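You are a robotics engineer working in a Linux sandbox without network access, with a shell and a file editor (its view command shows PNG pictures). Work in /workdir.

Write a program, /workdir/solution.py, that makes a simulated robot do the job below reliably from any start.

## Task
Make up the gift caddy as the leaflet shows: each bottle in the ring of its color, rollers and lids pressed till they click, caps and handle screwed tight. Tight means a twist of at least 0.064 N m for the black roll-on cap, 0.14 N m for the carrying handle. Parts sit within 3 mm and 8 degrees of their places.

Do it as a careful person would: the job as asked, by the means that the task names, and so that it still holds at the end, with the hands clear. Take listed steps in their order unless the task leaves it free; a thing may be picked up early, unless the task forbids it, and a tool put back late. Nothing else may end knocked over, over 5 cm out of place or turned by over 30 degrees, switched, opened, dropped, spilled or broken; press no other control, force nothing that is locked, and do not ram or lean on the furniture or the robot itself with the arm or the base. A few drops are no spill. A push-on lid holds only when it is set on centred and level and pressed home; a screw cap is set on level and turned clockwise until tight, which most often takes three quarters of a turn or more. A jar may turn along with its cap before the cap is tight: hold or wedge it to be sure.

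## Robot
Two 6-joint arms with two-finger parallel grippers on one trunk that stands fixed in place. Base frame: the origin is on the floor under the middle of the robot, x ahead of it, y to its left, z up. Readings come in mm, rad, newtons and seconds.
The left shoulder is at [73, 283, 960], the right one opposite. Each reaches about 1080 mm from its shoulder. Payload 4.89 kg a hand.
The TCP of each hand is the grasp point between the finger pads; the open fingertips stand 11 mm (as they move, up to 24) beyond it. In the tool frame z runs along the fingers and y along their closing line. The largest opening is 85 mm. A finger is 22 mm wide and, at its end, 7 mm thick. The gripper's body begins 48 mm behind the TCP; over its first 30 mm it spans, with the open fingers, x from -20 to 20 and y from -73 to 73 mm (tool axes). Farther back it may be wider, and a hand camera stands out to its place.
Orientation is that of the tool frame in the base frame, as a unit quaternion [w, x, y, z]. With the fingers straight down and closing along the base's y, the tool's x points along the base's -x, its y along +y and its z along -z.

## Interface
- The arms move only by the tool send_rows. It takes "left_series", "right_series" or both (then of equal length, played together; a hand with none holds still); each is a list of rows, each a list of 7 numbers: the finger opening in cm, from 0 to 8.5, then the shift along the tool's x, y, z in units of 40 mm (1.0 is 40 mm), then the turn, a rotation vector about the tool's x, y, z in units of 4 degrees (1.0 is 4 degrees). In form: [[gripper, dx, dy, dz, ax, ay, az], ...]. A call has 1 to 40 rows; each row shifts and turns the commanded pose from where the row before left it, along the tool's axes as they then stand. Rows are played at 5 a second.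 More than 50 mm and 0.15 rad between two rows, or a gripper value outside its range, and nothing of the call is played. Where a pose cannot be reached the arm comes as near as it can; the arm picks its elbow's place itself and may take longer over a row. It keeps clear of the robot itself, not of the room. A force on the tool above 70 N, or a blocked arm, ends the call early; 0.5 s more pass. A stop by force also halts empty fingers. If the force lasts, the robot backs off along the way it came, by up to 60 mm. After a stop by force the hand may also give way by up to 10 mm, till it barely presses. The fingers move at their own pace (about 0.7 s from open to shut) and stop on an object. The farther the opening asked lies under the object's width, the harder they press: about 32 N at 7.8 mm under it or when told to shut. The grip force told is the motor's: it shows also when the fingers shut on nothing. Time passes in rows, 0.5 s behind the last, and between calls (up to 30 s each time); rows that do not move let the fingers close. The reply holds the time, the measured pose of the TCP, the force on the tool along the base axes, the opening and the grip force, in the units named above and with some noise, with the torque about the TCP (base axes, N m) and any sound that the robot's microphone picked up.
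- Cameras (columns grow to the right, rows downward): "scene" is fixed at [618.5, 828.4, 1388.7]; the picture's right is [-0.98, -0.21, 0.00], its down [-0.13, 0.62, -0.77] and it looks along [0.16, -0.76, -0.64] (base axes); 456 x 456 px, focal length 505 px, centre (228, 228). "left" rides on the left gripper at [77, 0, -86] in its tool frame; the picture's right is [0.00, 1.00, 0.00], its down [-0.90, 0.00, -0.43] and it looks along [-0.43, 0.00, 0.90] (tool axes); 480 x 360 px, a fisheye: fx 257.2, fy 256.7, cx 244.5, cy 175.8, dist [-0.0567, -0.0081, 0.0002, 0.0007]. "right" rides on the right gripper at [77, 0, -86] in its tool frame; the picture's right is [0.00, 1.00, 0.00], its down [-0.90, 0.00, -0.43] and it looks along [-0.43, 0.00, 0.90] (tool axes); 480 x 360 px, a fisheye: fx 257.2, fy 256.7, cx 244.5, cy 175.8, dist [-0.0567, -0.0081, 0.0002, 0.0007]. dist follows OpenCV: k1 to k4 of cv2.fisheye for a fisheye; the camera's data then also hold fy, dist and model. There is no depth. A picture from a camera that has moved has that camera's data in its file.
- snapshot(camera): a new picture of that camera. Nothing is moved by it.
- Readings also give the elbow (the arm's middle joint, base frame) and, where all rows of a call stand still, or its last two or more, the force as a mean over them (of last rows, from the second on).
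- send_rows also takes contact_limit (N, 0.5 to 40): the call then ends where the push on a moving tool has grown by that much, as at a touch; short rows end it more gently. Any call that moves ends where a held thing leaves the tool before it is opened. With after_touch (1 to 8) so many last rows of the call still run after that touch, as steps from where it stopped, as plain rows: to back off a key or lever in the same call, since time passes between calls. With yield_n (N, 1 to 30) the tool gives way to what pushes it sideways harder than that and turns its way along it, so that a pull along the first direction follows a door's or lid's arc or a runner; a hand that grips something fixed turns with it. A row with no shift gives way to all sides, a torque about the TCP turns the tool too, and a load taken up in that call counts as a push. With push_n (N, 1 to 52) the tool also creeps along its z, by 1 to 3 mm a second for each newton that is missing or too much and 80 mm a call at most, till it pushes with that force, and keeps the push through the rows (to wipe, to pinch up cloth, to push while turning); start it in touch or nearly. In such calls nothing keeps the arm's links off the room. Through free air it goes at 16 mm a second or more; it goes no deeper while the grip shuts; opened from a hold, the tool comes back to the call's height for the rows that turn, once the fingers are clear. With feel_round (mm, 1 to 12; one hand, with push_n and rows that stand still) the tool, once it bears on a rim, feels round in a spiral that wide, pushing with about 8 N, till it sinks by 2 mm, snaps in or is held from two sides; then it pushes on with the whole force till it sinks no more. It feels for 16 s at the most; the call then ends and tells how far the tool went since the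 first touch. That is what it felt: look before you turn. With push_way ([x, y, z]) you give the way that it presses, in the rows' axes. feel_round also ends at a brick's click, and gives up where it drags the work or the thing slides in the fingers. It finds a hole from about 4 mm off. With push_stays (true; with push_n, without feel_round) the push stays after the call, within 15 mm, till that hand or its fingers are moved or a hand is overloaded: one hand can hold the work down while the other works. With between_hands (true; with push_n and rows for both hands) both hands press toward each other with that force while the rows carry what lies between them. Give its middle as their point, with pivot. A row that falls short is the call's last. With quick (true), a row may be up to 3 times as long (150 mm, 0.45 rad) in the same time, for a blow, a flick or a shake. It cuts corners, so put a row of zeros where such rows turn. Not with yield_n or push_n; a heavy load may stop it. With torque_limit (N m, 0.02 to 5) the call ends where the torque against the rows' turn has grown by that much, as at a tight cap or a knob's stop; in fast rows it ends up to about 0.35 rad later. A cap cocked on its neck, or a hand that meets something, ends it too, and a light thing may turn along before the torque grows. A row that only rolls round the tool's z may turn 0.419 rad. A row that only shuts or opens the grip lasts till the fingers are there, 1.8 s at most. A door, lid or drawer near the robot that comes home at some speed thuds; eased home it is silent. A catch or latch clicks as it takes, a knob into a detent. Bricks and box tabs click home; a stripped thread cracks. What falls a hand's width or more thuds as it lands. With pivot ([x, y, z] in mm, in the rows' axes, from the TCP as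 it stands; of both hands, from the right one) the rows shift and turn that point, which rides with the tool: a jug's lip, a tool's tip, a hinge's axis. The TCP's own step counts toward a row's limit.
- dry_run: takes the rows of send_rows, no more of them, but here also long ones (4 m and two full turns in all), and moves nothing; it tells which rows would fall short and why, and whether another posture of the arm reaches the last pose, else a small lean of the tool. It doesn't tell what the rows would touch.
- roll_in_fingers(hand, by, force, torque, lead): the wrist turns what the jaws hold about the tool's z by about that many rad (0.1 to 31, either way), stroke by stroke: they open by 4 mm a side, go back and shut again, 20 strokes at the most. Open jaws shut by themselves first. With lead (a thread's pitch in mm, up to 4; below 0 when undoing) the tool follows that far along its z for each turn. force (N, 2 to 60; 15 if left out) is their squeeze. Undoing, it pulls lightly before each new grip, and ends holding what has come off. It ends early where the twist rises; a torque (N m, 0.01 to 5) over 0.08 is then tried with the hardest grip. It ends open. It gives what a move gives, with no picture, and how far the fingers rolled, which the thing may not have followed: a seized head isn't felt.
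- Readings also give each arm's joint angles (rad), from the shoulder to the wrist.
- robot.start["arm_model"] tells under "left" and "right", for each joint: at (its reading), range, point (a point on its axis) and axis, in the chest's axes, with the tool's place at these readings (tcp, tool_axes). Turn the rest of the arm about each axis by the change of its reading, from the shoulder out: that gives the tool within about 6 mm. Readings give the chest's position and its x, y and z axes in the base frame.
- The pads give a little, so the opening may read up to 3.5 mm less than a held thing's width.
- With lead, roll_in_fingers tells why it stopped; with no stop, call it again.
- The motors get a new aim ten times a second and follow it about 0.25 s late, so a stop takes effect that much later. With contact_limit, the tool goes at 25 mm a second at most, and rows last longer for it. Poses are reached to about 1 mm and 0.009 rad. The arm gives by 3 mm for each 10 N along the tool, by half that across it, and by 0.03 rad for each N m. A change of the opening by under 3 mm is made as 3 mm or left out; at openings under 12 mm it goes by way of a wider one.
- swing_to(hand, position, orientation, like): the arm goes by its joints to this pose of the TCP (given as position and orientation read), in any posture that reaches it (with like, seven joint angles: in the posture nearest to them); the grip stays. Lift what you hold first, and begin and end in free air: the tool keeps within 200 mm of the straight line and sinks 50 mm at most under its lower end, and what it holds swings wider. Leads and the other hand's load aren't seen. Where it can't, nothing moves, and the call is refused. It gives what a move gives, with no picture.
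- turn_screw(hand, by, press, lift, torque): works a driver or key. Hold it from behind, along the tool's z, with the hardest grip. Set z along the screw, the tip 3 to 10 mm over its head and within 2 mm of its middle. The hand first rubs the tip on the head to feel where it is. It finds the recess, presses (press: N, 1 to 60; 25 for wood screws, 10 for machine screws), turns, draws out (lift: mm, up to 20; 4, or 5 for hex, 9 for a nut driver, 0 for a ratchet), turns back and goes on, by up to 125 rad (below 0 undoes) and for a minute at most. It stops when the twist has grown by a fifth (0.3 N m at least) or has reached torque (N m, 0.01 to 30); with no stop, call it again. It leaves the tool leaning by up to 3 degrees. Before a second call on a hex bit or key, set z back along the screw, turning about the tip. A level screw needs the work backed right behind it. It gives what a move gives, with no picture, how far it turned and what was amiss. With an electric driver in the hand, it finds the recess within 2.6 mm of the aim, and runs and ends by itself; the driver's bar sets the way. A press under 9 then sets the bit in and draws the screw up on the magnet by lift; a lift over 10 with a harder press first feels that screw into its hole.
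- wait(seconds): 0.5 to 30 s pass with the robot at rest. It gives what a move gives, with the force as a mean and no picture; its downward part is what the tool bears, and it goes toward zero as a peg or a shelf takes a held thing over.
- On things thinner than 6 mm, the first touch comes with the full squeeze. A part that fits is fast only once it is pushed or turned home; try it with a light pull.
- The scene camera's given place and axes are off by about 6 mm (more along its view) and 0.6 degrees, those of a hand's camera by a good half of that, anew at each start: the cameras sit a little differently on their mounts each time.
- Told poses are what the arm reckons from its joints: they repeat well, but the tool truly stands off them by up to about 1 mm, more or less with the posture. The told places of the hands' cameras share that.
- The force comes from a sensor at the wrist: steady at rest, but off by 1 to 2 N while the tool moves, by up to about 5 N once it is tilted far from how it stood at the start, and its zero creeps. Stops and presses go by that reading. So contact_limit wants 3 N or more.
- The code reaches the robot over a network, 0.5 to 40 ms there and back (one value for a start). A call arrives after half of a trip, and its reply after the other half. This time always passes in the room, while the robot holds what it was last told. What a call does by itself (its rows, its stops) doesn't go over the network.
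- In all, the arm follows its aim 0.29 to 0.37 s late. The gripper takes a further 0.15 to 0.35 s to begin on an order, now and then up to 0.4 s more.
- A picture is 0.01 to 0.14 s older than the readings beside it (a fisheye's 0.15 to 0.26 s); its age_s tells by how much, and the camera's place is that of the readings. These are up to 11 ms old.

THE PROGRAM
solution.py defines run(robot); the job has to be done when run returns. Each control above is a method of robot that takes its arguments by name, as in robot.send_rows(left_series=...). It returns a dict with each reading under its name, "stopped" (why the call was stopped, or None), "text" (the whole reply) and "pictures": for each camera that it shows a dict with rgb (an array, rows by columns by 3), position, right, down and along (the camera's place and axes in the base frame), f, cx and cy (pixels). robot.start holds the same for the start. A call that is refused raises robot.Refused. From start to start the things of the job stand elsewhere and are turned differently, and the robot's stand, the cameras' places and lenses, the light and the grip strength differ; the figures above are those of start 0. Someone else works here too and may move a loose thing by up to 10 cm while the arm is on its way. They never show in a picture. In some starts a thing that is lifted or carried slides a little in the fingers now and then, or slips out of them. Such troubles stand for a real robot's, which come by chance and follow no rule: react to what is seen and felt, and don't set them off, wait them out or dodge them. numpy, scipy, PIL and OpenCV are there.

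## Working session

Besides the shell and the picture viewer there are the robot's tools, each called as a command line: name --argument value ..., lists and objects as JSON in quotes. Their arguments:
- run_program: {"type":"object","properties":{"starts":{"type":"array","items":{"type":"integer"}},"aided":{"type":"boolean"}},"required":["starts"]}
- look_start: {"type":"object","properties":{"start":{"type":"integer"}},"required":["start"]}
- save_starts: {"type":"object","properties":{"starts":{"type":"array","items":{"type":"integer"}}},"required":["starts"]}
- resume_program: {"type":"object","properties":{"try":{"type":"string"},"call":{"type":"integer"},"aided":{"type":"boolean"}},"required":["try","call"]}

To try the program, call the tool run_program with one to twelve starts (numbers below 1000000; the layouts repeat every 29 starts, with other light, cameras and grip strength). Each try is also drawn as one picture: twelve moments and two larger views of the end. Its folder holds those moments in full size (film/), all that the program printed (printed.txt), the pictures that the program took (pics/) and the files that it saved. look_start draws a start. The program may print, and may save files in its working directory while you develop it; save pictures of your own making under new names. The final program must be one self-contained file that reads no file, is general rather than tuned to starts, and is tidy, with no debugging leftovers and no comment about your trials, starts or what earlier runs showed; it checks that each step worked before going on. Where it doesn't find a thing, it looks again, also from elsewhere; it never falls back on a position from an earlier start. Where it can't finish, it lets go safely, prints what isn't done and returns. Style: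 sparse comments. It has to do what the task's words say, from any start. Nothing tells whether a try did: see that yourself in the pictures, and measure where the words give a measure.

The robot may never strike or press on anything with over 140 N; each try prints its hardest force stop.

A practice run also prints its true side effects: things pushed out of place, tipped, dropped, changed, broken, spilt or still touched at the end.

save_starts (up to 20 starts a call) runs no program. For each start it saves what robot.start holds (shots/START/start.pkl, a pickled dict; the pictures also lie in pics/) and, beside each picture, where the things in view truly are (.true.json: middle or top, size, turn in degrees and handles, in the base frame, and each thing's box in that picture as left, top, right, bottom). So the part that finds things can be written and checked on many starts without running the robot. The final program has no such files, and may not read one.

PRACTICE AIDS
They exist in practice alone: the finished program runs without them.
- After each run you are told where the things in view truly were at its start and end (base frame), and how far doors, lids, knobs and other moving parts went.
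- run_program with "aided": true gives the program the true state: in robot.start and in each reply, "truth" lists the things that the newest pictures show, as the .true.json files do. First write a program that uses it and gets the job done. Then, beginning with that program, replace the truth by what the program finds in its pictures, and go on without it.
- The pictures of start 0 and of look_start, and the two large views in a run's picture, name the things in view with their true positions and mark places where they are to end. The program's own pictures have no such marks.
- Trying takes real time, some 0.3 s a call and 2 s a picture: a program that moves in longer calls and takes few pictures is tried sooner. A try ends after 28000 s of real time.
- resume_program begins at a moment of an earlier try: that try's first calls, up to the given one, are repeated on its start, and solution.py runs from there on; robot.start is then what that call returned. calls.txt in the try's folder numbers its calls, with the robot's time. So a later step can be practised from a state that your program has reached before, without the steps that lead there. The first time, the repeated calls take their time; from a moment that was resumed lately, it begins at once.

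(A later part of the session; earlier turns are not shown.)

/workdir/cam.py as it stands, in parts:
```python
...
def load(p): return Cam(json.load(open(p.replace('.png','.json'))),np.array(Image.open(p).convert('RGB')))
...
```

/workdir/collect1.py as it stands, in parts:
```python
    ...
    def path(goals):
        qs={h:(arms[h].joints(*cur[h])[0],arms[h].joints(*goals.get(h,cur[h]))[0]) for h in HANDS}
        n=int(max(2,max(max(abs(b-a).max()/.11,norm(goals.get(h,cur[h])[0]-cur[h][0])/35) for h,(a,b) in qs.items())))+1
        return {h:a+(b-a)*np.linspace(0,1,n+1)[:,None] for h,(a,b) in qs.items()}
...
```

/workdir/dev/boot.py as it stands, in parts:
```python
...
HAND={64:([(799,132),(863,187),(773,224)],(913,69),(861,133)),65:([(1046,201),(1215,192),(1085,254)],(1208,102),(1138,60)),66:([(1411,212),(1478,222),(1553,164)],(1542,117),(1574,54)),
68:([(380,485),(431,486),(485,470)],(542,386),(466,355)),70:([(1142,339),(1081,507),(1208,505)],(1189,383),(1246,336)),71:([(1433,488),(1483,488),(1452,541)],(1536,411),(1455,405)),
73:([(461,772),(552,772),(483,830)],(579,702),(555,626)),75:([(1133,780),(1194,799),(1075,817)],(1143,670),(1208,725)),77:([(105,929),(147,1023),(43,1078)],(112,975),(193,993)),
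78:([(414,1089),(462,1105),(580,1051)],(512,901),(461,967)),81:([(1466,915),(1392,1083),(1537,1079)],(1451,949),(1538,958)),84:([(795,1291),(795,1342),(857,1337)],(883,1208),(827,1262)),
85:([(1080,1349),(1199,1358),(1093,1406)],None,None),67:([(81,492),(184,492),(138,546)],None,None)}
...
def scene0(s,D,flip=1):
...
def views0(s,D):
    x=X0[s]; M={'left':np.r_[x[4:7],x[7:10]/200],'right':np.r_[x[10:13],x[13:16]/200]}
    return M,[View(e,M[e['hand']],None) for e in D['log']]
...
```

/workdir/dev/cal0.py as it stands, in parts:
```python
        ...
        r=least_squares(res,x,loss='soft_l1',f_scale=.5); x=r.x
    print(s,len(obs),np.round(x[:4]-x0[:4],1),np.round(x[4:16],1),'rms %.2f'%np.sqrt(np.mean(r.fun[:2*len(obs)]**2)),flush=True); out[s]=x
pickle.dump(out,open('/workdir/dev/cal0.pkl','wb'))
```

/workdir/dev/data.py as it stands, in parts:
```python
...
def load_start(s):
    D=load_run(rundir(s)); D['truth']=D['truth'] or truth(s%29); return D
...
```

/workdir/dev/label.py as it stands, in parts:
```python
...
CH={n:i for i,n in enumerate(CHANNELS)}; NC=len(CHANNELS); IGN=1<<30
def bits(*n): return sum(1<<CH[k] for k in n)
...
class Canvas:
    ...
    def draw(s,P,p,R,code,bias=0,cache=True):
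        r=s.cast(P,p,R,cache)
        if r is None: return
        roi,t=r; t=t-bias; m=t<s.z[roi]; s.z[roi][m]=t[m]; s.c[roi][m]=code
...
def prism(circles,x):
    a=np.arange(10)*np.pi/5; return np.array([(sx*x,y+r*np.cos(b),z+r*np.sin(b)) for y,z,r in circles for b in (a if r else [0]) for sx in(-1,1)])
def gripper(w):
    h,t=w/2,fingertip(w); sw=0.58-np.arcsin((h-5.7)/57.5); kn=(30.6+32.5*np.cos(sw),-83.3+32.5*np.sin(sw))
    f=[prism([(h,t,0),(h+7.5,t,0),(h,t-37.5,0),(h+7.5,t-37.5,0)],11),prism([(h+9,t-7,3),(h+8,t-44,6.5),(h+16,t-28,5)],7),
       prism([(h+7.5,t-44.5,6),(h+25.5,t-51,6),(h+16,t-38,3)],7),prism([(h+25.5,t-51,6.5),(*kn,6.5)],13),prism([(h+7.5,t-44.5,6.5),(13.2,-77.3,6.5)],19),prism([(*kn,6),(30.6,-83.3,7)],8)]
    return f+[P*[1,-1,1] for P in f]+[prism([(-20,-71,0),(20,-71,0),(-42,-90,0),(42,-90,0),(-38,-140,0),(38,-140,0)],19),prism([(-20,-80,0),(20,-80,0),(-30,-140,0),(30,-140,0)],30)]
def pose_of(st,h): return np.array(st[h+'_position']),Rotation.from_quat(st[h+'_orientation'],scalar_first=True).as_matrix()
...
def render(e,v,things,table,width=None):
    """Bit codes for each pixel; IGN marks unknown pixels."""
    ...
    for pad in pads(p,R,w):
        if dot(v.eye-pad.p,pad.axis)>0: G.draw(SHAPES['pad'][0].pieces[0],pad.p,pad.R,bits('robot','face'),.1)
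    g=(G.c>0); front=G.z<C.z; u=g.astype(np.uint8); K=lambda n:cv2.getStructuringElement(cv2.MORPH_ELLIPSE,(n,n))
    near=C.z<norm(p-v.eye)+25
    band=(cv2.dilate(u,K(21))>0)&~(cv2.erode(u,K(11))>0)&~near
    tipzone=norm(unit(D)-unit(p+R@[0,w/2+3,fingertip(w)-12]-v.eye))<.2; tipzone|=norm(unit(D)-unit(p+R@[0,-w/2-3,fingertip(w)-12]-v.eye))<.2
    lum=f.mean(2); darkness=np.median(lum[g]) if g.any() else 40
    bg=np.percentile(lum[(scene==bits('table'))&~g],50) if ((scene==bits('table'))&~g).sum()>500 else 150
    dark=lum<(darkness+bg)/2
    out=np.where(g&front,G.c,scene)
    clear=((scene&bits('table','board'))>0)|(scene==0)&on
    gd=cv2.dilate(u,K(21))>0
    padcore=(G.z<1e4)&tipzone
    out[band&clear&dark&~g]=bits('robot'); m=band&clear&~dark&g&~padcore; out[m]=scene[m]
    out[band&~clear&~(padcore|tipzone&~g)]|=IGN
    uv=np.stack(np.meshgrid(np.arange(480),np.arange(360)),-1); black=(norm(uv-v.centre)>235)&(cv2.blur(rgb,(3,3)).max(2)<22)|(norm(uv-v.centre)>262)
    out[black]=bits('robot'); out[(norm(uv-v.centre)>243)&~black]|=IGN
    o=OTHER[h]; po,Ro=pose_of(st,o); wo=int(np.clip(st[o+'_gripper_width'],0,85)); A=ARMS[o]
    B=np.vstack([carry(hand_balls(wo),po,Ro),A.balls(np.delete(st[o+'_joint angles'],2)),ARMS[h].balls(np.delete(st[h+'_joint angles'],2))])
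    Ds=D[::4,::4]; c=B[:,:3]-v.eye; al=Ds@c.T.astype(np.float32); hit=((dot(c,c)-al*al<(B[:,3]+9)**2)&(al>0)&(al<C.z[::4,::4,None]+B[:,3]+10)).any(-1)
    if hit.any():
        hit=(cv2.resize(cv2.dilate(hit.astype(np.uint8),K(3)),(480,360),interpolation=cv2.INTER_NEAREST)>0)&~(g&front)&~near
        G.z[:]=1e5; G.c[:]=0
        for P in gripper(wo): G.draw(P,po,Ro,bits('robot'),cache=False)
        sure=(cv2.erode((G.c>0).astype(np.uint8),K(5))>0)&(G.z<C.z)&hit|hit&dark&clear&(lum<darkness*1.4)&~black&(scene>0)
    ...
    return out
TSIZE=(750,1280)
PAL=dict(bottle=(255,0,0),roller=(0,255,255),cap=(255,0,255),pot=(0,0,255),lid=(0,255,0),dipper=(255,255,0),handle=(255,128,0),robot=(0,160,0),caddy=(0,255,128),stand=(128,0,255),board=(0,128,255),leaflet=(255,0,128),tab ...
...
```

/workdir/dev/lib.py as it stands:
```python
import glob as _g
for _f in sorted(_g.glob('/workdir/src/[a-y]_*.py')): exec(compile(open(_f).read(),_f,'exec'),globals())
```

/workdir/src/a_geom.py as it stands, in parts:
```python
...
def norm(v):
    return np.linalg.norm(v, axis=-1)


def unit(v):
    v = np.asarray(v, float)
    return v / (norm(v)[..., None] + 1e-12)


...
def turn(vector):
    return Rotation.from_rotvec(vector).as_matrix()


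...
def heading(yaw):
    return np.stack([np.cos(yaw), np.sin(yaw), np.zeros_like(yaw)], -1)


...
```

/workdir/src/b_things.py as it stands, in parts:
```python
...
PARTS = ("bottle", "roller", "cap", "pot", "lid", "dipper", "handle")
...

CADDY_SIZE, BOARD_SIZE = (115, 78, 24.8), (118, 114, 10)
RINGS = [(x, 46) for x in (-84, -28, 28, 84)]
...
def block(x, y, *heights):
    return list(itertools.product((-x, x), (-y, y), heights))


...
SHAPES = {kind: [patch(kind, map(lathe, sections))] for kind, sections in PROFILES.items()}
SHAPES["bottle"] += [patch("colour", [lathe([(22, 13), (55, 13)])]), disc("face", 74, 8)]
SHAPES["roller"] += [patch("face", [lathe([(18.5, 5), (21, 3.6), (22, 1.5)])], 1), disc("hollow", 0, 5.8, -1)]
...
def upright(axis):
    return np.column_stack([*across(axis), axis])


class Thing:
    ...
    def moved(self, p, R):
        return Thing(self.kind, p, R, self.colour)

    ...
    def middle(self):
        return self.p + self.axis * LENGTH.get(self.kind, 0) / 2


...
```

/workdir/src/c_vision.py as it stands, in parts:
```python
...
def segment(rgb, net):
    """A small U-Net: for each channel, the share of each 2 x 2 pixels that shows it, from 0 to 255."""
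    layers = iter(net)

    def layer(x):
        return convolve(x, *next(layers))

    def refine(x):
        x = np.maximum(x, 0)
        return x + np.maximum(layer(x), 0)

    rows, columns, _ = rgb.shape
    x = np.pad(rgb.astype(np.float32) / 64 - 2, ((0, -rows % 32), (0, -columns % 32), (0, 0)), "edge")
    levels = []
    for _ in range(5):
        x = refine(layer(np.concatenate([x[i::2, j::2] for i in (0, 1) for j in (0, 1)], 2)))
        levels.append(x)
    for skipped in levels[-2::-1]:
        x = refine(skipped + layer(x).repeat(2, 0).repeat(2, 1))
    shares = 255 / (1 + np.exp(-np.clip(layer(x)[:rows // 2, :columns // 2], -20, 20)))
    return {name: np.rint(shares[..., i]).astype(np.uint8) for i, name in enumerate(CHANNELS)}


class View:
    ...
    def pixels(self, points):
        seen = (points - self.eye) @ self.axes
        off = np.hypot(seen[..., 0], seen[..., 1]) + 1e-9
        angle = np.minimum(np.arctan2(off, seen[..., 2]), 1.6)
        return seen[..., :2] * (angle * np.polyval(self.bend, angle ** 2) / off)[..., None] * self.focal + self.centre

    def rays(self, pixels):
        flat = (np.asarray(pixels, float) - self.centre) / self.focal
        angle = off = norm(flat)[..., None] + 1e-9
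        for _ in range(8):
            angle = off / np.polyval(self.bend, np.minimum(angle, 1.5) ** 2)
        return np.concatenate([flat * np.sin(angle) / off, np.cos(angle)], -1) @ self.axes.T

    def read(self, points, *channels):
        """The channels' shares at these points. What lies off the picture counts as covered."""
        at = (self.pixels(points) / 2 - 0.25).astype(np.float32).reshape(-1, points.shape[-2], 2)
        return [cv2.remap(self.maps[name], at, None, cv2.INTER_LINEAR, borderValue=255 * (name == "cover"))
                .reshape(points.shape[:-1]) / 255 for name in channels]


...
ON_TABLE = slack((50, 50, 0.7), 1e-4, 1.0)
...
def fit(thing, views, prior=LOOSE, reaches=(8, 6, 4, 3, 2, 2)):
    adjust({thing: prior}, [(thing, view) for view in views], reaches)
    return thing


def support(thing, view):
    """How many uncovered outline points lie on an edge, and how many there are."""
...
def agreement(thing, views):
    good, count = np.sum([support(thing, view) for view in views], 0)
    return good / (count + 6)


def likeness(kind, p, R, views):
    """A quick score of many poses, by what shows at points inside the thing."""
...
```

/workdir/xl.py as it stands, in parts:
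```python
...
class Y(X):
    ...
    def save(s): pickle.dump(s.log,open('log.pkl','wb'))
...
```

View /workdir/v/a.png

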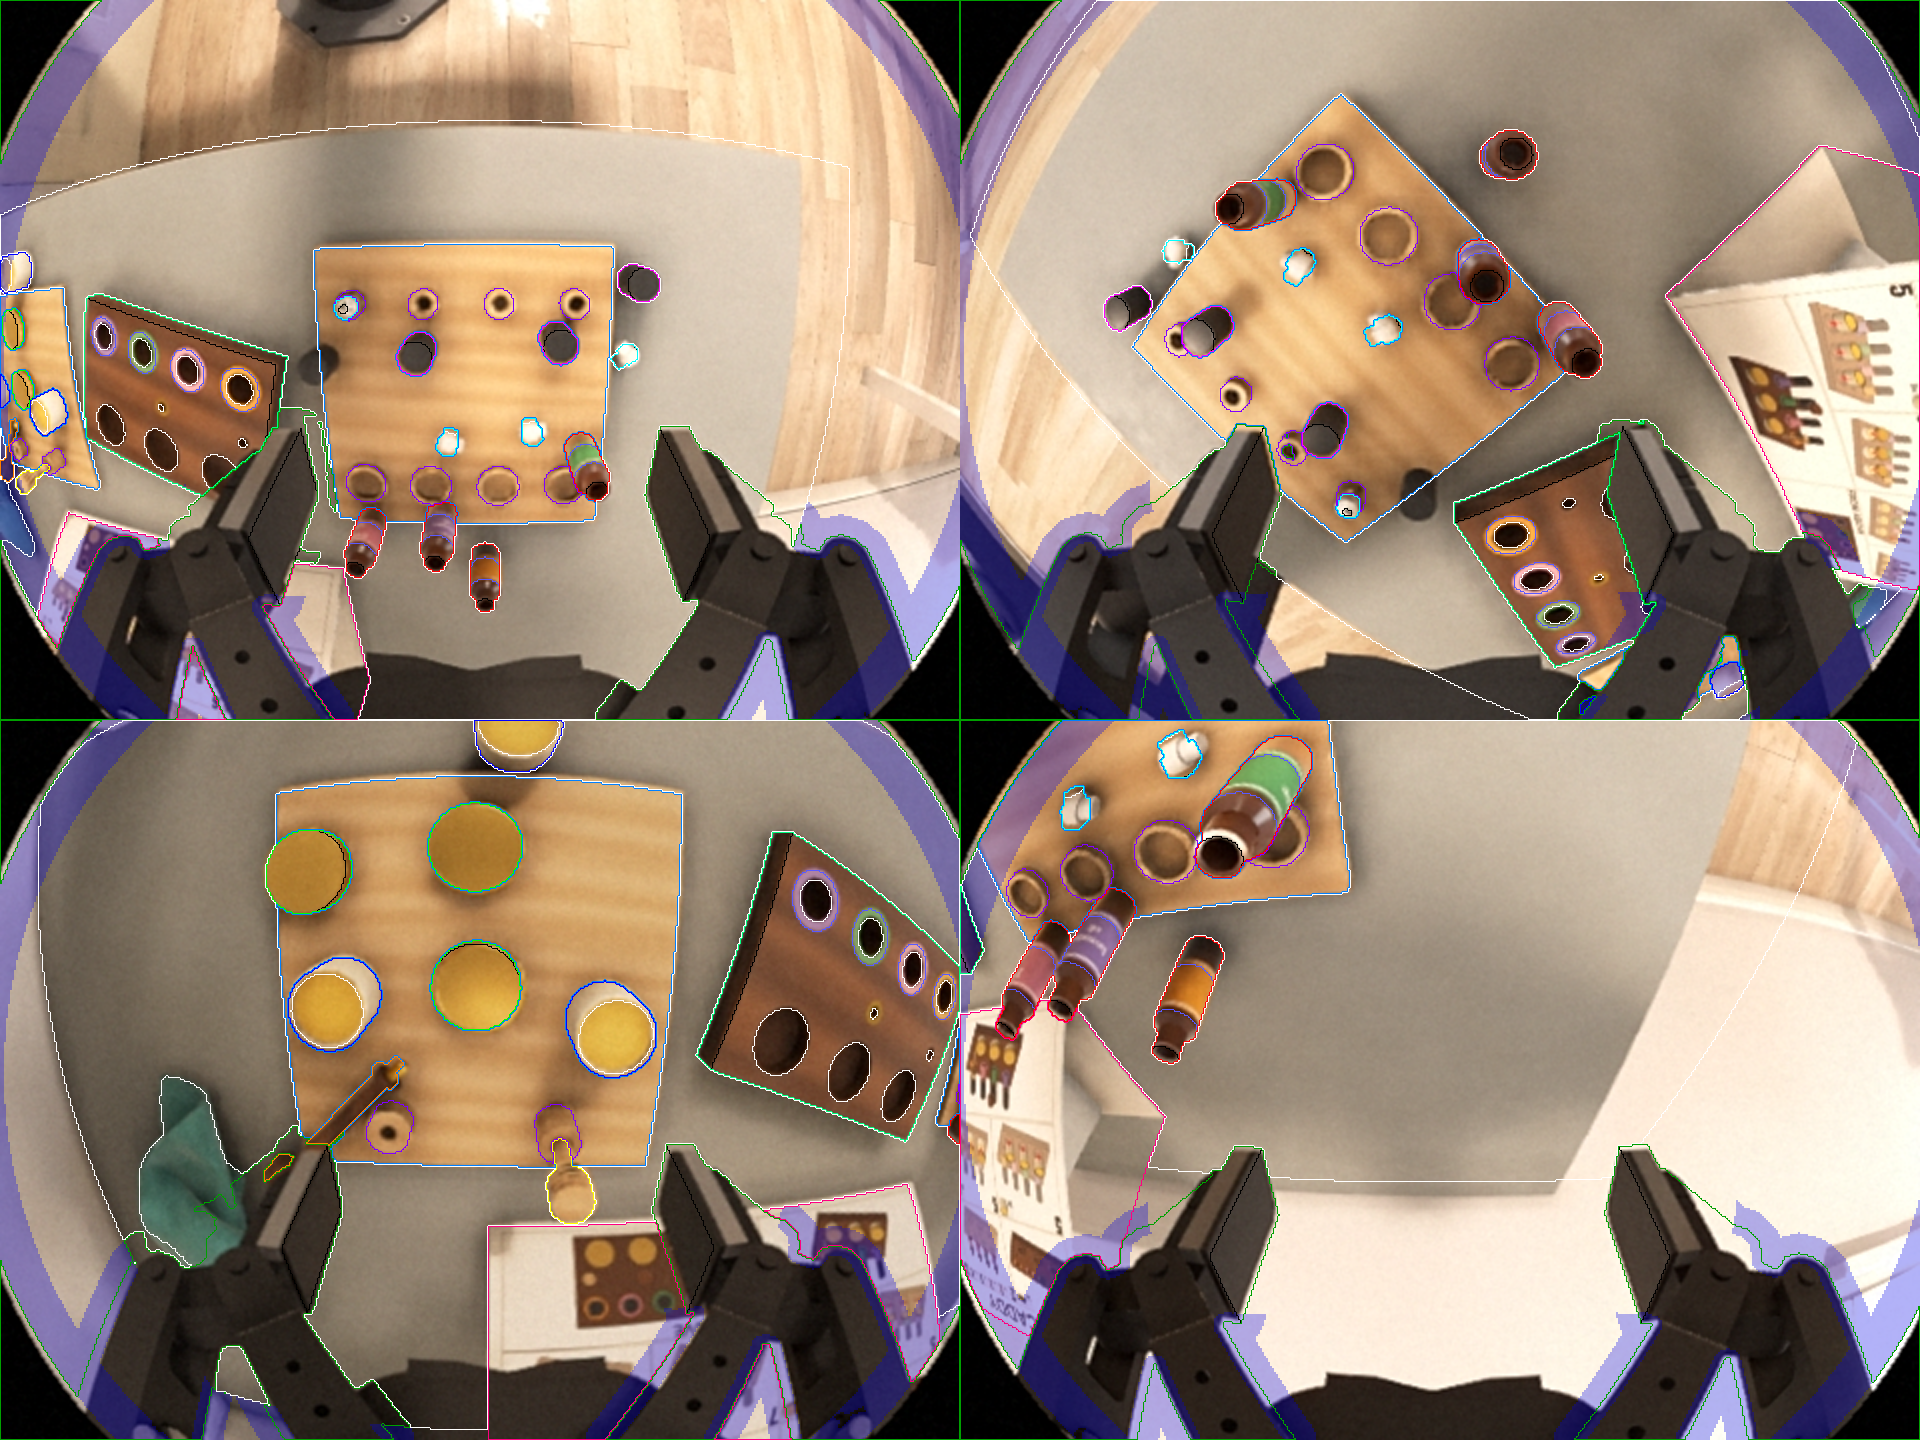

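```bash
cd /workdir && python - <<'E'
s=open('dev/label.py').read()
s=s.replace("prism([(h+9,t-7,3),(h+8,t-44,6.5),(h+16,t-28,5)],7)","prism([(h+7,t-7,3),(h+8,t-44,6.5),(h+9,t-28,5)],7)")
s=s.replace("prism([(h+7.5,t-44.5,6),(h+25.5,t-51,6),(h+16,t-38,3)],7)","prism([(h+7.5,t-44.5,6),(h+25.5,t-51,6)],7)")
s=s.replace("prism([(-20,-71,0),(20,-71,0),(-42,-90,0),(42,-90,0),(-38,-140,0),(38,-140,0)],19)","prism([(-12,-54,0),(12,-54,0),(-22,-62,0),(22,-62,0),(-38,-90,0),(38,-90,0)],20)")
s=s.replace("dark=lum<(darkness+bg)/2","dark=lum<darkness+.28*(bg-darkness)")
s=s.replace("out[band&clear&dark&~g]=bits('robot')","out[band&clear&dark&~g&~tipzone]=bits('robot')")
s=s.replace("TSIZE=(750,1280)","TSIZE=(758,1210)")
s=s.replace("out[(norm(uv-v.centre)>243)&~black]|=IGN","out[(cv2.dilate(black.astype(np.uint8),K(7))>0)&~black]|=IGN").replace("(norm(uv-v.centre)>235)&(cv2.blur(rgb,(3,3)).max(2)<22)|(norm(uv-v.centre)>262)","(norm(uv-v.centre)>250)&(cv2.blur(rgb,(3,3)).max(2)<22)|(norm(uv-v.centre)>263)")
open('dev/label.py','w').write(s)
s=open('src/b_things.py').read()
s=s.replace("(22, 13), (55, 13)","(19.5, 13), (53, 13)").replace("(118, 114, 10)","(120, 114, 10)")
open('src/b_things.py','w').write(s)
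E
cat > dev/train.py <<'E'
import os; os.environ['OPENBLAS_NUM_THREADS']='1'
import sys,time,pickle,glob,numpy as np,cv2
cv2.setNumThreads(1)
from concurrent.futures import ThreadPoolExecutor
f32=np.float32; NC=19; W=(24,32,40,40,32); CROP=160; IGN=1<<30
def init(rng):
    def L(k,i,o,g=1.): return [(rng.standard_normal((k*k*i,o))*g*np.sqrt(2/(k*k*i))).astype(f32),np.zeros(o,f32)]
    P=[];c=3
    for n,w in enumerate(W): P+=[L(3 if n==0 else 1,4*c,w,.8),L(3,w,w,.4)]; c=w
    for w in W[-2::-1]: P+=[L(1,c,w,.4),L(3,w,w,.4)]; c=w
    P.append(L(1,c,NC,.2)); P[-1][1][:]=-3; return P
def cols(x):
    n,h,w,c=x.shape; p=np.zeros((n*(h+2)*(w+2)+2*(w+2)+2,c),f32); p[:n*(h+2)*(w+2)].reshape(n,h+2,w+2,c)[:,1:-1,1:-1]=x
    return np.ascontiguousarray(np.lib.stride_tricks.as_strided(p,(len(p)-2,3*c),p.strides))
def conv3(x,Wt):
    n,h,w,c=x.shape; X=cols(x); m=n*(h+2)*(w+2); Wt=Wt.reshape(3,3*c,-1); y=X[:m]@Wt[0]; y+=X[w+2:m+w+2]@Wt[1]; y+=X[2*(w+2):]@Wt[2]
    return y.reshape(n,h+2,w+2,-1)[:,:h,:w],X
class Tape:
    def __init__(s,P): s.P=P; s.i=0; s.st=[]; s.G=[None]*len(P)
    def layer(s,x):
        Wt,b=s.P[s.i]; s.i+=1
        if len(Wt)==x.shape[-1]: s.st.append(x); return (x.reshape(-1,len(Wt))@Wt+b).reshape(*x.shape[:3],-1)
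        y,X=conv3(x,Wt); s.st.append(X); return y+b
    def back(s,g,need=True):
        s.i-=1; Wt,b=s.P[s.i]; X=s.st.pop(); n,h,w,o=g.shape; g2=g.reshape(-1,o); gb=np.ones(len(g2),f32)@g2
        if X.ndim==4: s.G[s.i]=[X.reshape(-1,len(Wt)).T@g2,gb]; return (g2@Wt.T).reshape(n,h,w,-1)
        gp=np.zeros((n,h+2,w+2,o),f32); gp[:,:h,:w]=g; gp=gp.reshape(-1,o); m=len(gp)
        s.G[s.i]=[np.vstack([X[k*(w+2):k*(w+2)+m].T@gp for k in range(3)]),gb]
        if need: return conv3(g,np.ascontiguousarray(Wt.reshape(3,3,-1,o)[::-1,::-1].transpose(0,1,3,2)))[0]
    def refine(s,x):
        x=np.maximum(x,0); y=np.maximum(s.layer(x),0); s.st.append((x>0,y>0)); return x+y
    def rback(s,g):
        a,b=s.st.pop(); return (g+s.back(g*b))*a
def s2d(x): n,h,w,c=x.shape; return x.reshape(n,h//2,2,w//2,2,c).transpose(0,1,3,2,4,5).reshape(n,h//2,w//2,4*c)
def d2s(x): n,h,w,c=x.shape; return x.reshape(n,h,w,2,2,c//4).transpose(0,1,3,2,4,5).reshape(n,2*h,2*w,c//4)
CW=np.array([3,8,4,2,2,4,4,.4,1,2,.5,.5,.4,2,4,2,2,2,2],f32)
def grads(P,x,y,w):
    T=Tape(P); lv=[]
    for _ in W: x=T.refine(T.layer(s2d(x))); lv.append(x)
    for sk in lv[-2::-1]:
        u=T.layer(x); n,h,ww,c=u.shape; x=T.refine((sk.reshape(n,h,2,ww,2,c)+u[:,:,None,:,None]).reshape(sk.shape))
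    z=T.layer(x); p=1/(1+np.exp(-np.clip(z,-20,20))); e=p-y; g=e*w; loss=(g*e).reshape(-1,NC).sum(0); g*=CW/(g.size/NC)
    g=T.back(g); sk=[]
    for _ in W[1:]:
        g=T.rback(g); sk.append(g); g=T.back(g[:,::2,::2]+g[:,1::2,::2]+g[:,::2,1::2]+g[:,1::2,1::2])
    for k in range(len(W)-1,-1,-1):
        g=T.back(T.rback(g),k>0)
        if k: g=d2s(g)+sk[k-1]
    return T.G,loss,(y*w).reshape(-1,NC).sum(0)
class Data:
    def __init__(s,dirs):
        s.items=[]; s.w=[]
        for d in dirs:
            d,_,wt=d.partition(':')
            for f in sorted(glob.glob(d+'/*.pkl')):
                meta=pickle.load(open(f,'rb')); s.items+=[(f[:-4]+'.npy',i,m) for i,m in enumerate(meta)]; s.w+=[float(wt or 1)*m.get('w',1) for m in meta]
        s.cum=np.cumsum(s.w)/sum(s.w); print(len(s.items),'pictures',flush=True)
    def sample(s,rng):
        f,i,m=s.items[np.searchsorted(s.cum,rng.random())]; a=np.array(np.load(f,mmap_mode='r')[i])
        sp=m['spots']
        c=sp[rng.integers(len(sp))]+rng.uniform(-55,55,2) if len(sp) and rng.random()<.8 else rng.uniform([40,40],[440,320])
        k=np.exp(rng.uniform(-.2,.3)); an=rng.normal(0,.15) if rng.random()<.7 else rng.uniform(-3.2,3.2); fl=rng.choice([-1,1])
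        A=np.array([[np.cos(an)*fl,-np.sin(an)],[np.sin(an)*fl,np.cos(an)]])/k; c=np.clip(c,[55,55],[425,305]); M=np.c_[A,c-A@[CROP/2,CROP/2]]
        x=cv2.warpAffine(np.ascontiguousarray(a[...,:3]),M,(CROP,CROP),flags=cv2.WARP_INVERSE_MAP|(cv2.INTER_CUBIC if rng.random()<.7 else cv2.INTER_LINEAR),borderMode=cv2.BORDER_REPLICATE).astype(f32)/255
        code=cv2.warpAffine(np.ascontiguousarray(a[...,3]),M,(CROP,CROP),flags=cv2.WARP_INVERSE_MAP|cv2.INTER_NEAREST,borderValue=255)
        if rng.random()<.3: x=cv2.GaussianBlur(x,(0,0),rng.uniform(.4,1.))
        g=x.mean(2,keepdims=True); x=np.clip(g+(x-g)*f32(rng.uniform(.8,1.2)),0,1)**f32(np.exp(rng.normal(0,.12)))
        x=x*(np.exp(rng.normal(0,.04,3)+rng.normal(0,.16))).astype(f32)+rng.standard_normal(x.shape,f32)*f32(rng.uniform(0,.015))
        Y=m['y'];Wt=m['wt']; q=[code[a::2,b::2] for a in(0,1) for b in(0,1)]
        y=Y[q[0]]+Y[q[1]]+Y[q[2]]+Y[q[3]]; w=np.minimum(Wt[q[0]],Wt[q[3]])
        return np.clip(x,0,1)*f32(255/64)-2,y*f32(.25),w.astype(f32)
def ns(G):
    X=G/(np.linalg.norm(G)+1e-12); t=X.shape[0]>X.shape[1]; X=X.T if t else X
    for _ in range(5): A=X@X.T; X=3.4445*X+(-4.775*A+2.0315*A@A)@X
    return X.T if t else X
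if __name__=='__main__':
    out,secs,lr,start=sys.argv[1],float(sys.argv[2]),float(sys.argv[3]),sys.argv[4]; D=Data(sys.argv[5:]); seed=int(time.time())
    P=init(np.random.default_rng(0)) if start=='-' else pickle.load(open(start,'rb')); rngs=[np.random.default_rng([seed,k]) for k in range(2)]
    M=[[np.zeros_like(a) for a in l] for l in P]; V=[[np.zeros_like(a) for a in l] for l in P]; pool=ThreadPoolExecutor(2); t0=time.time(); it=0; acc=np.zeros((2,NC)); nxt=0
    def work(k):
        tot=None
        for _ in range(3):
            r=grads(P,*map(np.stack,zip(*[D.sample(rngs[k]) for _ in range(2)])))
            tot=r if tot is None else ([[a+b for a,b in zip(u,v)] for u,v in zip(tot[0],r[0])],tot[1]+r[1],tot[2]+r[2])
        return tot
    while (f:=(time.time()-t0)/secs)<1:
        R=list(pool.map(work,(0,1))); it+=1; a=lr*min(it/40,1,(1-f)*1.5+.01)
        G=[[u+v for u,v in zip(x,y)] for x,y in zip(R[0][0],R[1][0])]; nrm=np.sqrt(sum((g**2).sum() for l in G for g in l)); avg=nrm if it==1 else .98*avg+.02*min(nrm,2*avg); sc=f32(min(1,1.5*avg/nrm))
        for i,l in enumerate(P):
            for j in(0,1):
                g=G[i][j]*sc; M[i][j]+=.08*(g-M[i][j])
                if j==0 and i<len(P)-1: l[0]*=f32(1-a*.03); l[0]-=f32(a)*ns(.92*M[i][0]+.08*g).astype(f32)
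                else: V[i][j]+=.01*(g*g-V[i][j]); l[j]-=f32(a*.3)*M[i][j]/(np.sqrt(V[i][j]/(1-.99**it))+1e-9)
        acc+=np.array([R[0][1]+R[1][1],R[0][2]+R[1][2]])
        if f>nxt: nxt+=.1; print(it,'%.2f'%f,' '.join('%.0f'%v for v in 1000*acc[0]/(acc[1]+1)),flush=True); acc[:]=0; pickle.dump(P,open(out,'wb'))
    print(it,' '.join('%.0f'%v for v in 1000*acc[0]/(acc[1]+1))); pickle.dump(P,open(out,'wb'))
E
cat >> dev/label.py <<'E'
def pack(name,items):
    """items: (rgb, code, channels to ignore, weight). Bit 29 in a code: table unknown there."""
    A=np.zeros((len(items),360,480,4),np.uint8); meta=[]
    for i,(rgb,code,off,wt) in enumerate(items):
        code=np.where(code&IGN,IGN,code); u,inv=np.unique(code,return_inverse=True); A[i,...,:3]=rgb; A[i,...,3]=inv.reshape(code.shape)
        u=np.r_[u,np.full(256-len(u),IGN)]; y=((u[:,None]>>np.arange(NC))&1).astype(np.uint8); w=np.ones_like(y)*((u&IGN)==0)[:,None]
        w[:,[CH[k] for k in off]]=0; w[(u>>29)&1>0,CH['table']]=0; sp=[]
        for k,rep in zip(PARTS+('caddy','hollow'),(1,2,1,1,1,2,3,1,.3)):
            if k in off: continue
            n,_,stt,cen=cv2.connectedComponentsWithStats(((code>>CH[k])&1).astype(np.uint8))
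            for j in range(1,n):
                if stt[j,4]>60: sp+=[cen[j]]*int(np.random.rand()+rep*min(3,np.sqrt(stt[j,4]/300)))
        meta.append(dict(y=y,wt=w.astype(np.uint8),spots=np.array(sp),w=wt*(.3+min(len(sp),12)/12)))
    os.makedirs(os.path.dirname(name),exist_ok=True); np.save(name+'.npy',A); pickle.dump(meta,open(name+'.pkl','wb'))
E
cat > dev/mk0.py <<'E'
from boot import *
for s in range(58+int(sys.argv[1]),86,2):
    if s==62: continue
    D=load_start(s); M,V=views0(s,D); a,tb=scene0(s,D); b,_=scene0(s,D,-1); items=[]
    for e,v in zip(D['log'],V):
        c=render(e,v,a,tb); c2=render(e,v,b,tb); c[c!=c2]|=IGN
        if s!=84:
            C=Canvas(v); C.draw(np.array(block(200,330,0,330),float),np.array([tb[0]+560,tb[1]+643,740]),np.eye(3),1<<29); c|=C.c
        items.append((e['rgb'],c,(() if s in HAND else ('lid','handle','face'))+(() if s==84 else ('leaflet',)),(3 if s==84 else 1 if s in HAND else .5)))
    pack(f'/workdir/ds/a/{s}',items)
E
cd dev && export OPENBLAS_NUM_THREADS=1 && time (python mk0.py 0 & python mk0.py 1; wait) && python train.py /workdir/dev/net0.pkl 40 0.02 - /workdir/ds/a
```

```text
696 pictures
1 0.00 996 1582 989 265537 11840 64876 94518 948 940 970 889 1192 889 909 961 1090 1185 1262 1297
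28 0.10 1018 1397 1005 992 1305 1036 1089 825 912 965 781 992 883 858 901 1031 1054 1123 1169
53 0.20 940 951 923 933 955 952 940 510 605 909 529 960 677 603 740 943 946 950 946
79 0.30 910 914 892 817 866 942 922 278 442 878 471 961 462 471 633 892 903 875 922
105 0.40 889 826 897 738 702 937 908 338 406 834 412 923 337 476 600 870 840 893 896
131 0.50 855 743 858 688 694 926 874 254 342 777 410 1083 315 445 528 765 849 792 885
155 0.60 752 650 845 537 611 923 820 251 252 669 292 919 253 342 393 774 723 713 828
180 0.70 714 571 793 518 588 923 849 255 230 651 258 1164 232 299 358 712 654 672 810
204 0.80 713 582 704 557 441 925 806 225 213 594 273 987 240 316 358 639 544 794 802
230 0.90 581 483 679 445 482 908 774 231 190 524 225 940 205 279 304 514 423 791 766
254 555 467 663 454 483 897 777 215 196 523 217 942 200 326 307 585 360 687 759
real	1m36.309s
user	2m59.852s
sys	0m2.175s
```

```bash
cd /workdir/dev && python train.py /workdir/dev/net0.pkl 560 0.02 /workdir/dev/net0.pkl /workdir/ds/a
```

```text
696 pictures
1 0.00 511 271 455 775 977 867 1572 159 184 405 185 26009 139 485 336 565 404 744 755
329 0.10 549 494 646 413 498 916 805 244 152 541 237 940 219 252 253 513 339 690 759
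662 0.20 455 437 575 289 367 910 777 220 95 451 186 871 197 183 161 408 247 527 601
1015 0.30 373 362 522 244 292 899 698 212 64 391 154 849 172 157 123 377 198 453 499
1366 0.40 369 362 499 227 273 890 672 205 66 360 152 832 168 156 120 340 188 416 467
1727 0.50 303 331 456 195 217 856 609 189 49 336 139 811 150 125 94 302 153 364 356
2078 0.60 256 297 425 176 189 797 562 178 40 307 119 697 139 114 85 223 132 282 311
2436 0.70 231 264 410 157 171 725 505 168 34 288 106 572 124 103 75 209 106 238 237
2810 0.80 187 246 357 131 145 645 435 156 28 258 93 523 112 90 62 168 92 201 209
3182 0.90 176 231 326 115 120 543 375 150 18 237 78 470 99 76 53 147 88 161 169
3544 156 200 289 101 107 456 359 131 19 221 72 391 93 76 49 130 73 151 141
```

```bash
cd /workdir/dev && cat > /tmp/a.py <<'E'
import sys; sys.path.insert(0,'/workdir/dev')
import train as T, numpy as np, pickle
from lib import segment,CHANNELS
P=pickle.load(open('/workdir/dev/net0.pkl','rb')); D=T.Data(['/workdir/ds/a']); rng=np.random.default_rng(0)
x,y,w=map(np.stack,zip(*[D.sample(rng) for _ in range(4)]))
def fwd(P,x,show=False):
    t=T.Tape(P); lv=[]
    for _ in T.W: x=t.refine(t.layer(T.s2d(x))); lv.append(x); show and print(x.shape,'rms %.2f'%np.sqrt((x**2).mean()),'dead',(x.max((0,1,2))==0).sum(),'act %.2f %.2f'%(t.st[-1][0].mean(),t.st[-1][1].mean()))
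    for sk in lv[-2::-1]: x=t.refine(sk+t.layer(x).repeat(2,1).repeat(2,2)); show and print(x.shape,'rms %.2f'%np.sqrt((x**2).mean()),'dead',(x.max((0,1,2))==0).sum(),'act %.2f %.2f'%(t.st[-1][0].mean(),t.st[-1][1].mean()))
    return t.layer(x)
def loss(P): z=fwd(P,x).astype(float); return ((np.logaddexp(0,z)-y*z)*w*T.CW).sum()/(z.size/19)
fwd(P,x,True); G=T.grads(P,x,y,w)[0]
for i in (0,1,4,9,10,15,17,18):
    d=G[i][0]/np.linalg.norm(G[i][0])*2e-3; a=P[i][0].copy(); P[i][0]=a+d; l1=loss(P); P[i][0]=a-d; l0=loss(P); P[i][0]=a; print(i,(l1-l0)/2,(G[i][0]*d).sum(),np.linalg.norm(a,2))
import cv2
from PIL import Image
x,y,w=map(np.stack,zip(*[D.sample(rng) for _ in range(8)])); p=1/(1+np.exp(-fwd(P,x).clip(-20,20)))
col=np.array([(255,0,0),(0,255,255),(255,0,255),(0,0,255),(0,255,0),(255,255,0),(255,128,0),(0,90,0),(0,130,100),(128,0,255),(0,70,130),(130,0,70),(70,70,70),(40,40,40),(90,90,90)]+[(0,0,0)]*4)
U=lambda a:a.repeat(2,1).repeat(2,2)
Image.fromarray(np.vstack([np.hstack(a.clip(0,255)) for a in((x+2)*64,U(y@col+(1-w[...,:1])*255),U(p@col))]).astype(np.uint8)).save('/workdir/v/a.png')
E
python /tmp/a.py
```

```text
696 pictures
(4, 80, 80, 24) rms 0.93 dead 0 act 0.45 0.12
(4, 40, 40, 32) rms 1.20 dead 0 act 0.36 0.27
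(4, 20, 20, 40) rms 1.81 dead 0 act 0.24 0.30
(4, 10, 10, 40) rms 1.86 dead 0 act 0.16 0.19
(4, 5, 5, 32) rms 2.36 dead 0 act 0.09 0.31
(4, 10, 10, 40) rms 2.84 dead 0 act 0.19 0.32
(4, 20, 20, 40) rms 3.00 dead 0 act 0.23 0.33
(4, 40, 40, 32) rms 4.23 dead 0 act 0.30 0.40
(4, 80, 80, 24) rms 9.83 dead 0 act 0.41 0.45
0 0.00307561814645696 0.0030890603 5.1779823
1 0.0006569264968732114 0.00065814867 2.7079756
4 0.0013313239220189288 0.0013335237 2.658319
9 0.0003116206540513533 0.00031192997 2.4718668
10 0.0002950207979172115 0.00029468408 2.7058728
15 0.0005253628403596722 0.00052564486 2.8905935
17 0.0004642899211162177 0.0004644813 2.664188
18 0.0014834145174778546 0.0014834657 1.6943697
```

View /workdir/v/a.png

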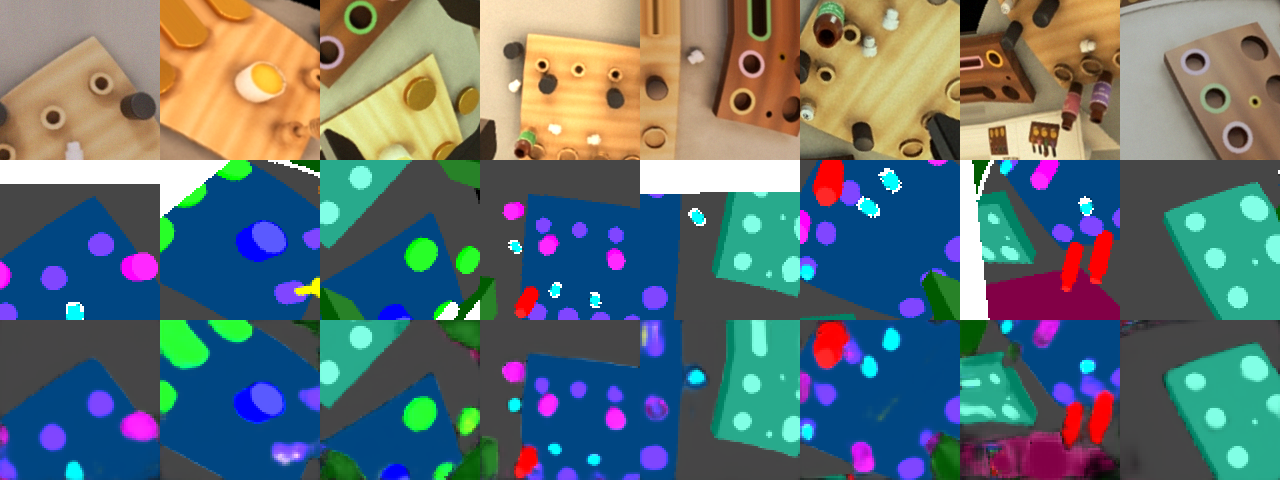

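```bash
cd /workdir/dev && sed -i 's/borderMode=cv2.BORDER_REPLICATE/borderValue=(0,0,0)/' train.py && sed -i 's/np.pad(rgb.astype(np.float32) \/ 64 - 2, ((0, -rows % 32), (0, -columns % 32), (0, 0)), "edge")/np.pad(rgb, ((0, -rows % 32), (0, -columns % 32), (0, 0))).astype(np.float32) \/ 64 - 2/' ../src/c_vision.py && grep -n "np.pad(rgb" ../src/c_vision.py && (nohup python train.py /workdir/dev/net1.pkl 1500 0.006 /workdir/dev/net0.pkl /workdir/ds/a > t1.log 2>&1 &) ; cat >> ../src/c_vision.py <<'E'


def blobs(view, channel, known):
    """The rays through the patches of a channel that the known things do not explain."""
    mask = (view.maps[channel] > 127).astype(np.uint8)
    for thing in known:
        for piece in SHAPES[thing.kind][0].pieces:
            hull = cv2.convexHull(np.rint(view.pixels(thing.at(piece)) / 2).astype(np.int32))
            cv2.fillConvexPoly(mask, hull, 0)
            cv2.polylines(mask, [hull], True, 0, 2)
    _, _, boxes, centres = cv2.connectedComponentsWithStats(mask)
    return [(box[4], view.rays(centre * 2 + 0.5)) for box, centre in zip(boxes[1:], centres[1:]) if box[4] > 10]


AXES = np.array([upright(heading(yaw) * np.sin(tilt) + UP * np.cos(tilt))
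                 for tilt, count in ((0, 1), (20, 6), (62, 12), (90, 24), (125, 8), (180, 1))
                 for tilt in [rad(tilt)] for yaw in np.arange(count) * 2 * np.pi / count])


def flipped(thing):
    return thing.moved(thing.at([0, 0, LENGTH[thing.kind]]), upright(-thing.axis))


def facing(point, views, most=6):
    """The nearest views in which nothing of the robot hides the point."""
    point = np.asarray(point, float)[None]
    clear = [view for view in views if view.read(point, "cover", "robot")[1][0] < 0.5
             and dot(unit(point[0] - view.eye), view.axes[:, 2]) > 0.6
             and (abs(view.pixels(point[0]) - view.centre) < view.centre).all()]
    return sorted(clear, key=lambda view: norm(view.eye - point[0]))[:most]


def merit(thing, views):
    return agreement(thing, views) + likeness(thing.kind, thing.p[None], thing.R[None], views)[0] / len(views) / 2


def part_near(kind, middles, views):
    """The pose that best explains the views among those round the given middles."""
    middles = np.asarray(middles)
    for spread in (RADIUS[kind] / 2 + LENGTH[kind] / 8, 0):
        R = np.tile(AXES, (len(middles), 1, 1))
        p = middles.repeat(len(AXES), 0) - R[..., 2] * LENGTH[kind] / 2
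        score = likeness(kind, p, R, views)
        best = score.argmax()
        steps = np.array(list(itertools.product((-1, 0, 1), (-1, 0, 1), [0])))
        middles = p[best] + R[best, :, 2] * LENGTH[kind] / 2 + steps * spread
    tries = []
    for i in np.argsort(-score):
        if len(tries) < 3 and all(abs(dot(R[i, :, 2], other.axis)) < 0.85 for other in tries):
            tries.append(Thing(kind, p[i], R[i]))
    best = max((fit(thing, views, reaches=(10, 7, 5, 3)) for thing in tries), key=lambda thing: merit(thing, views))
    return max((fit(thing, views) for thing in (best, flipped(best))), key=lambda thing: merit(thing, views))


def overlap(thing, other):
    if thing.kind != other.kind:
        return False
    return norm(thing.middle - other.middle) < max(RADIUS[thing.kind] * 1.2, LENGTH[thing.kind] / 4)


def find_parts(kind, views, known=(), wanted=lambda point: True):
    """All parts of a kind that at least two views agree on, with their merits."""
    found, tried = {}, []
    while True:
        leads = []
        for view in views:
            for area, ray in blobs(view, kind, [*known, *found]):
                line = view.eye + ray * ((TABLE + np.arange(8, 40 + LENGTH[kind], 7) - view.eye[2]) / ray[2])[:, None]
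                if ray[2] < -0.3 and wanted(line[2]) and all(norm(line - point).min() > 8 for point in tried):
                    leads.append((area * min(norm(line[2] - view.eye), 300) ** 2, line))
        if not leads or len(tried) > 40:
            return found
        line = max(leads, key=lambda lead: lead[0])[1]
        tried.append(line[2])
        near = facing(line[2], views)
        if len(near) < 2:
            continue
        thing = part_near(kind, line, near)
        witnesses = sum(good > 0.5 * count > 3 for good, count in (support(thing, view) for view in near))
        if witnesses > 1 and thing.middle[2] > TABLE and not any(overlap(thing, other) for other in [*known, *found]):
            found[thing] = merit(thing, near)


def colour_votes(points, views):
    return sum(np.mean(view.read(points, *COLOURS), 1) for view in views)


def find_flat(kind, views, within):
    """A thing that stands flat on the table, searched for over a box of x and y."""
    spacing, count = 30, 24
    (x0, x1), (y0, y1) = within
    places = np.array(list(itertools.product(np.arange(x0, x1, spacing), np.arange(y0, y1, spacing), [TABLE])))
    turns = turn(UP * (np.arange(count) * 2 * np.pi / count)[:, None])
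    own = SHAPES[kind][0]
    corners = np.vstack(own.pieces)
    probes = np.vstack([corners * [0.8, 0.8, 1], corners * [0.8, 0, 1], corners * [0, 0.8, 1], own.inner])
    score = sum(view.read(places[:, None] + probes * [0.6, 0.6, 1], own.channel)[0].mean(1) for view in views)
    places = places[np.argsort(-score)[:25]]
    p, R = places.repeat(count, 0), np.tile(turns, (len(places), 1, 1))
    score = sum(view.read(p[:, None] + probes @ np.swapaxes(R, 1, 2), own.channel)[0].mean(1) for view in views)
    first = fit(Thing(kind, p[score.argmax()], R[score.argmax()]), views, ON_TABLE, (30, 20, 14, 10))
    tries = [fit(first.moved(first.p, first.R @ quarter), views, ON_TABLE, (20, 14, 10, 6, 4, 3))
             for quarter in turns[::count // 4]]
    return max(tries, key=lambda thing: merit(thing, views))
E
sleep 560; cat t1.log
```

```text
27:    x = np.pad(rgb, ((0, -rows % 32), (0, -columns % 32), (0, 0))).astype(np.float32) / 64 - 2
696 pictures
1 0.00 149 616 391 61 51 221 493 253 9 286 69 119 96 19 28 81 23 119 64
1018 0.10 169 217 303 117 118 492 366 143 22 228 77 425 94 79 57 156 84 168 167
1781 0.20 162 212 302 109 113 443 354 132 22 218 72 382 86 73 55 141 80 157 161
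2817 0.30 151 197 271 103 110 413 344 130 20 210 69 353 84 71 54 138 84 150 157
```

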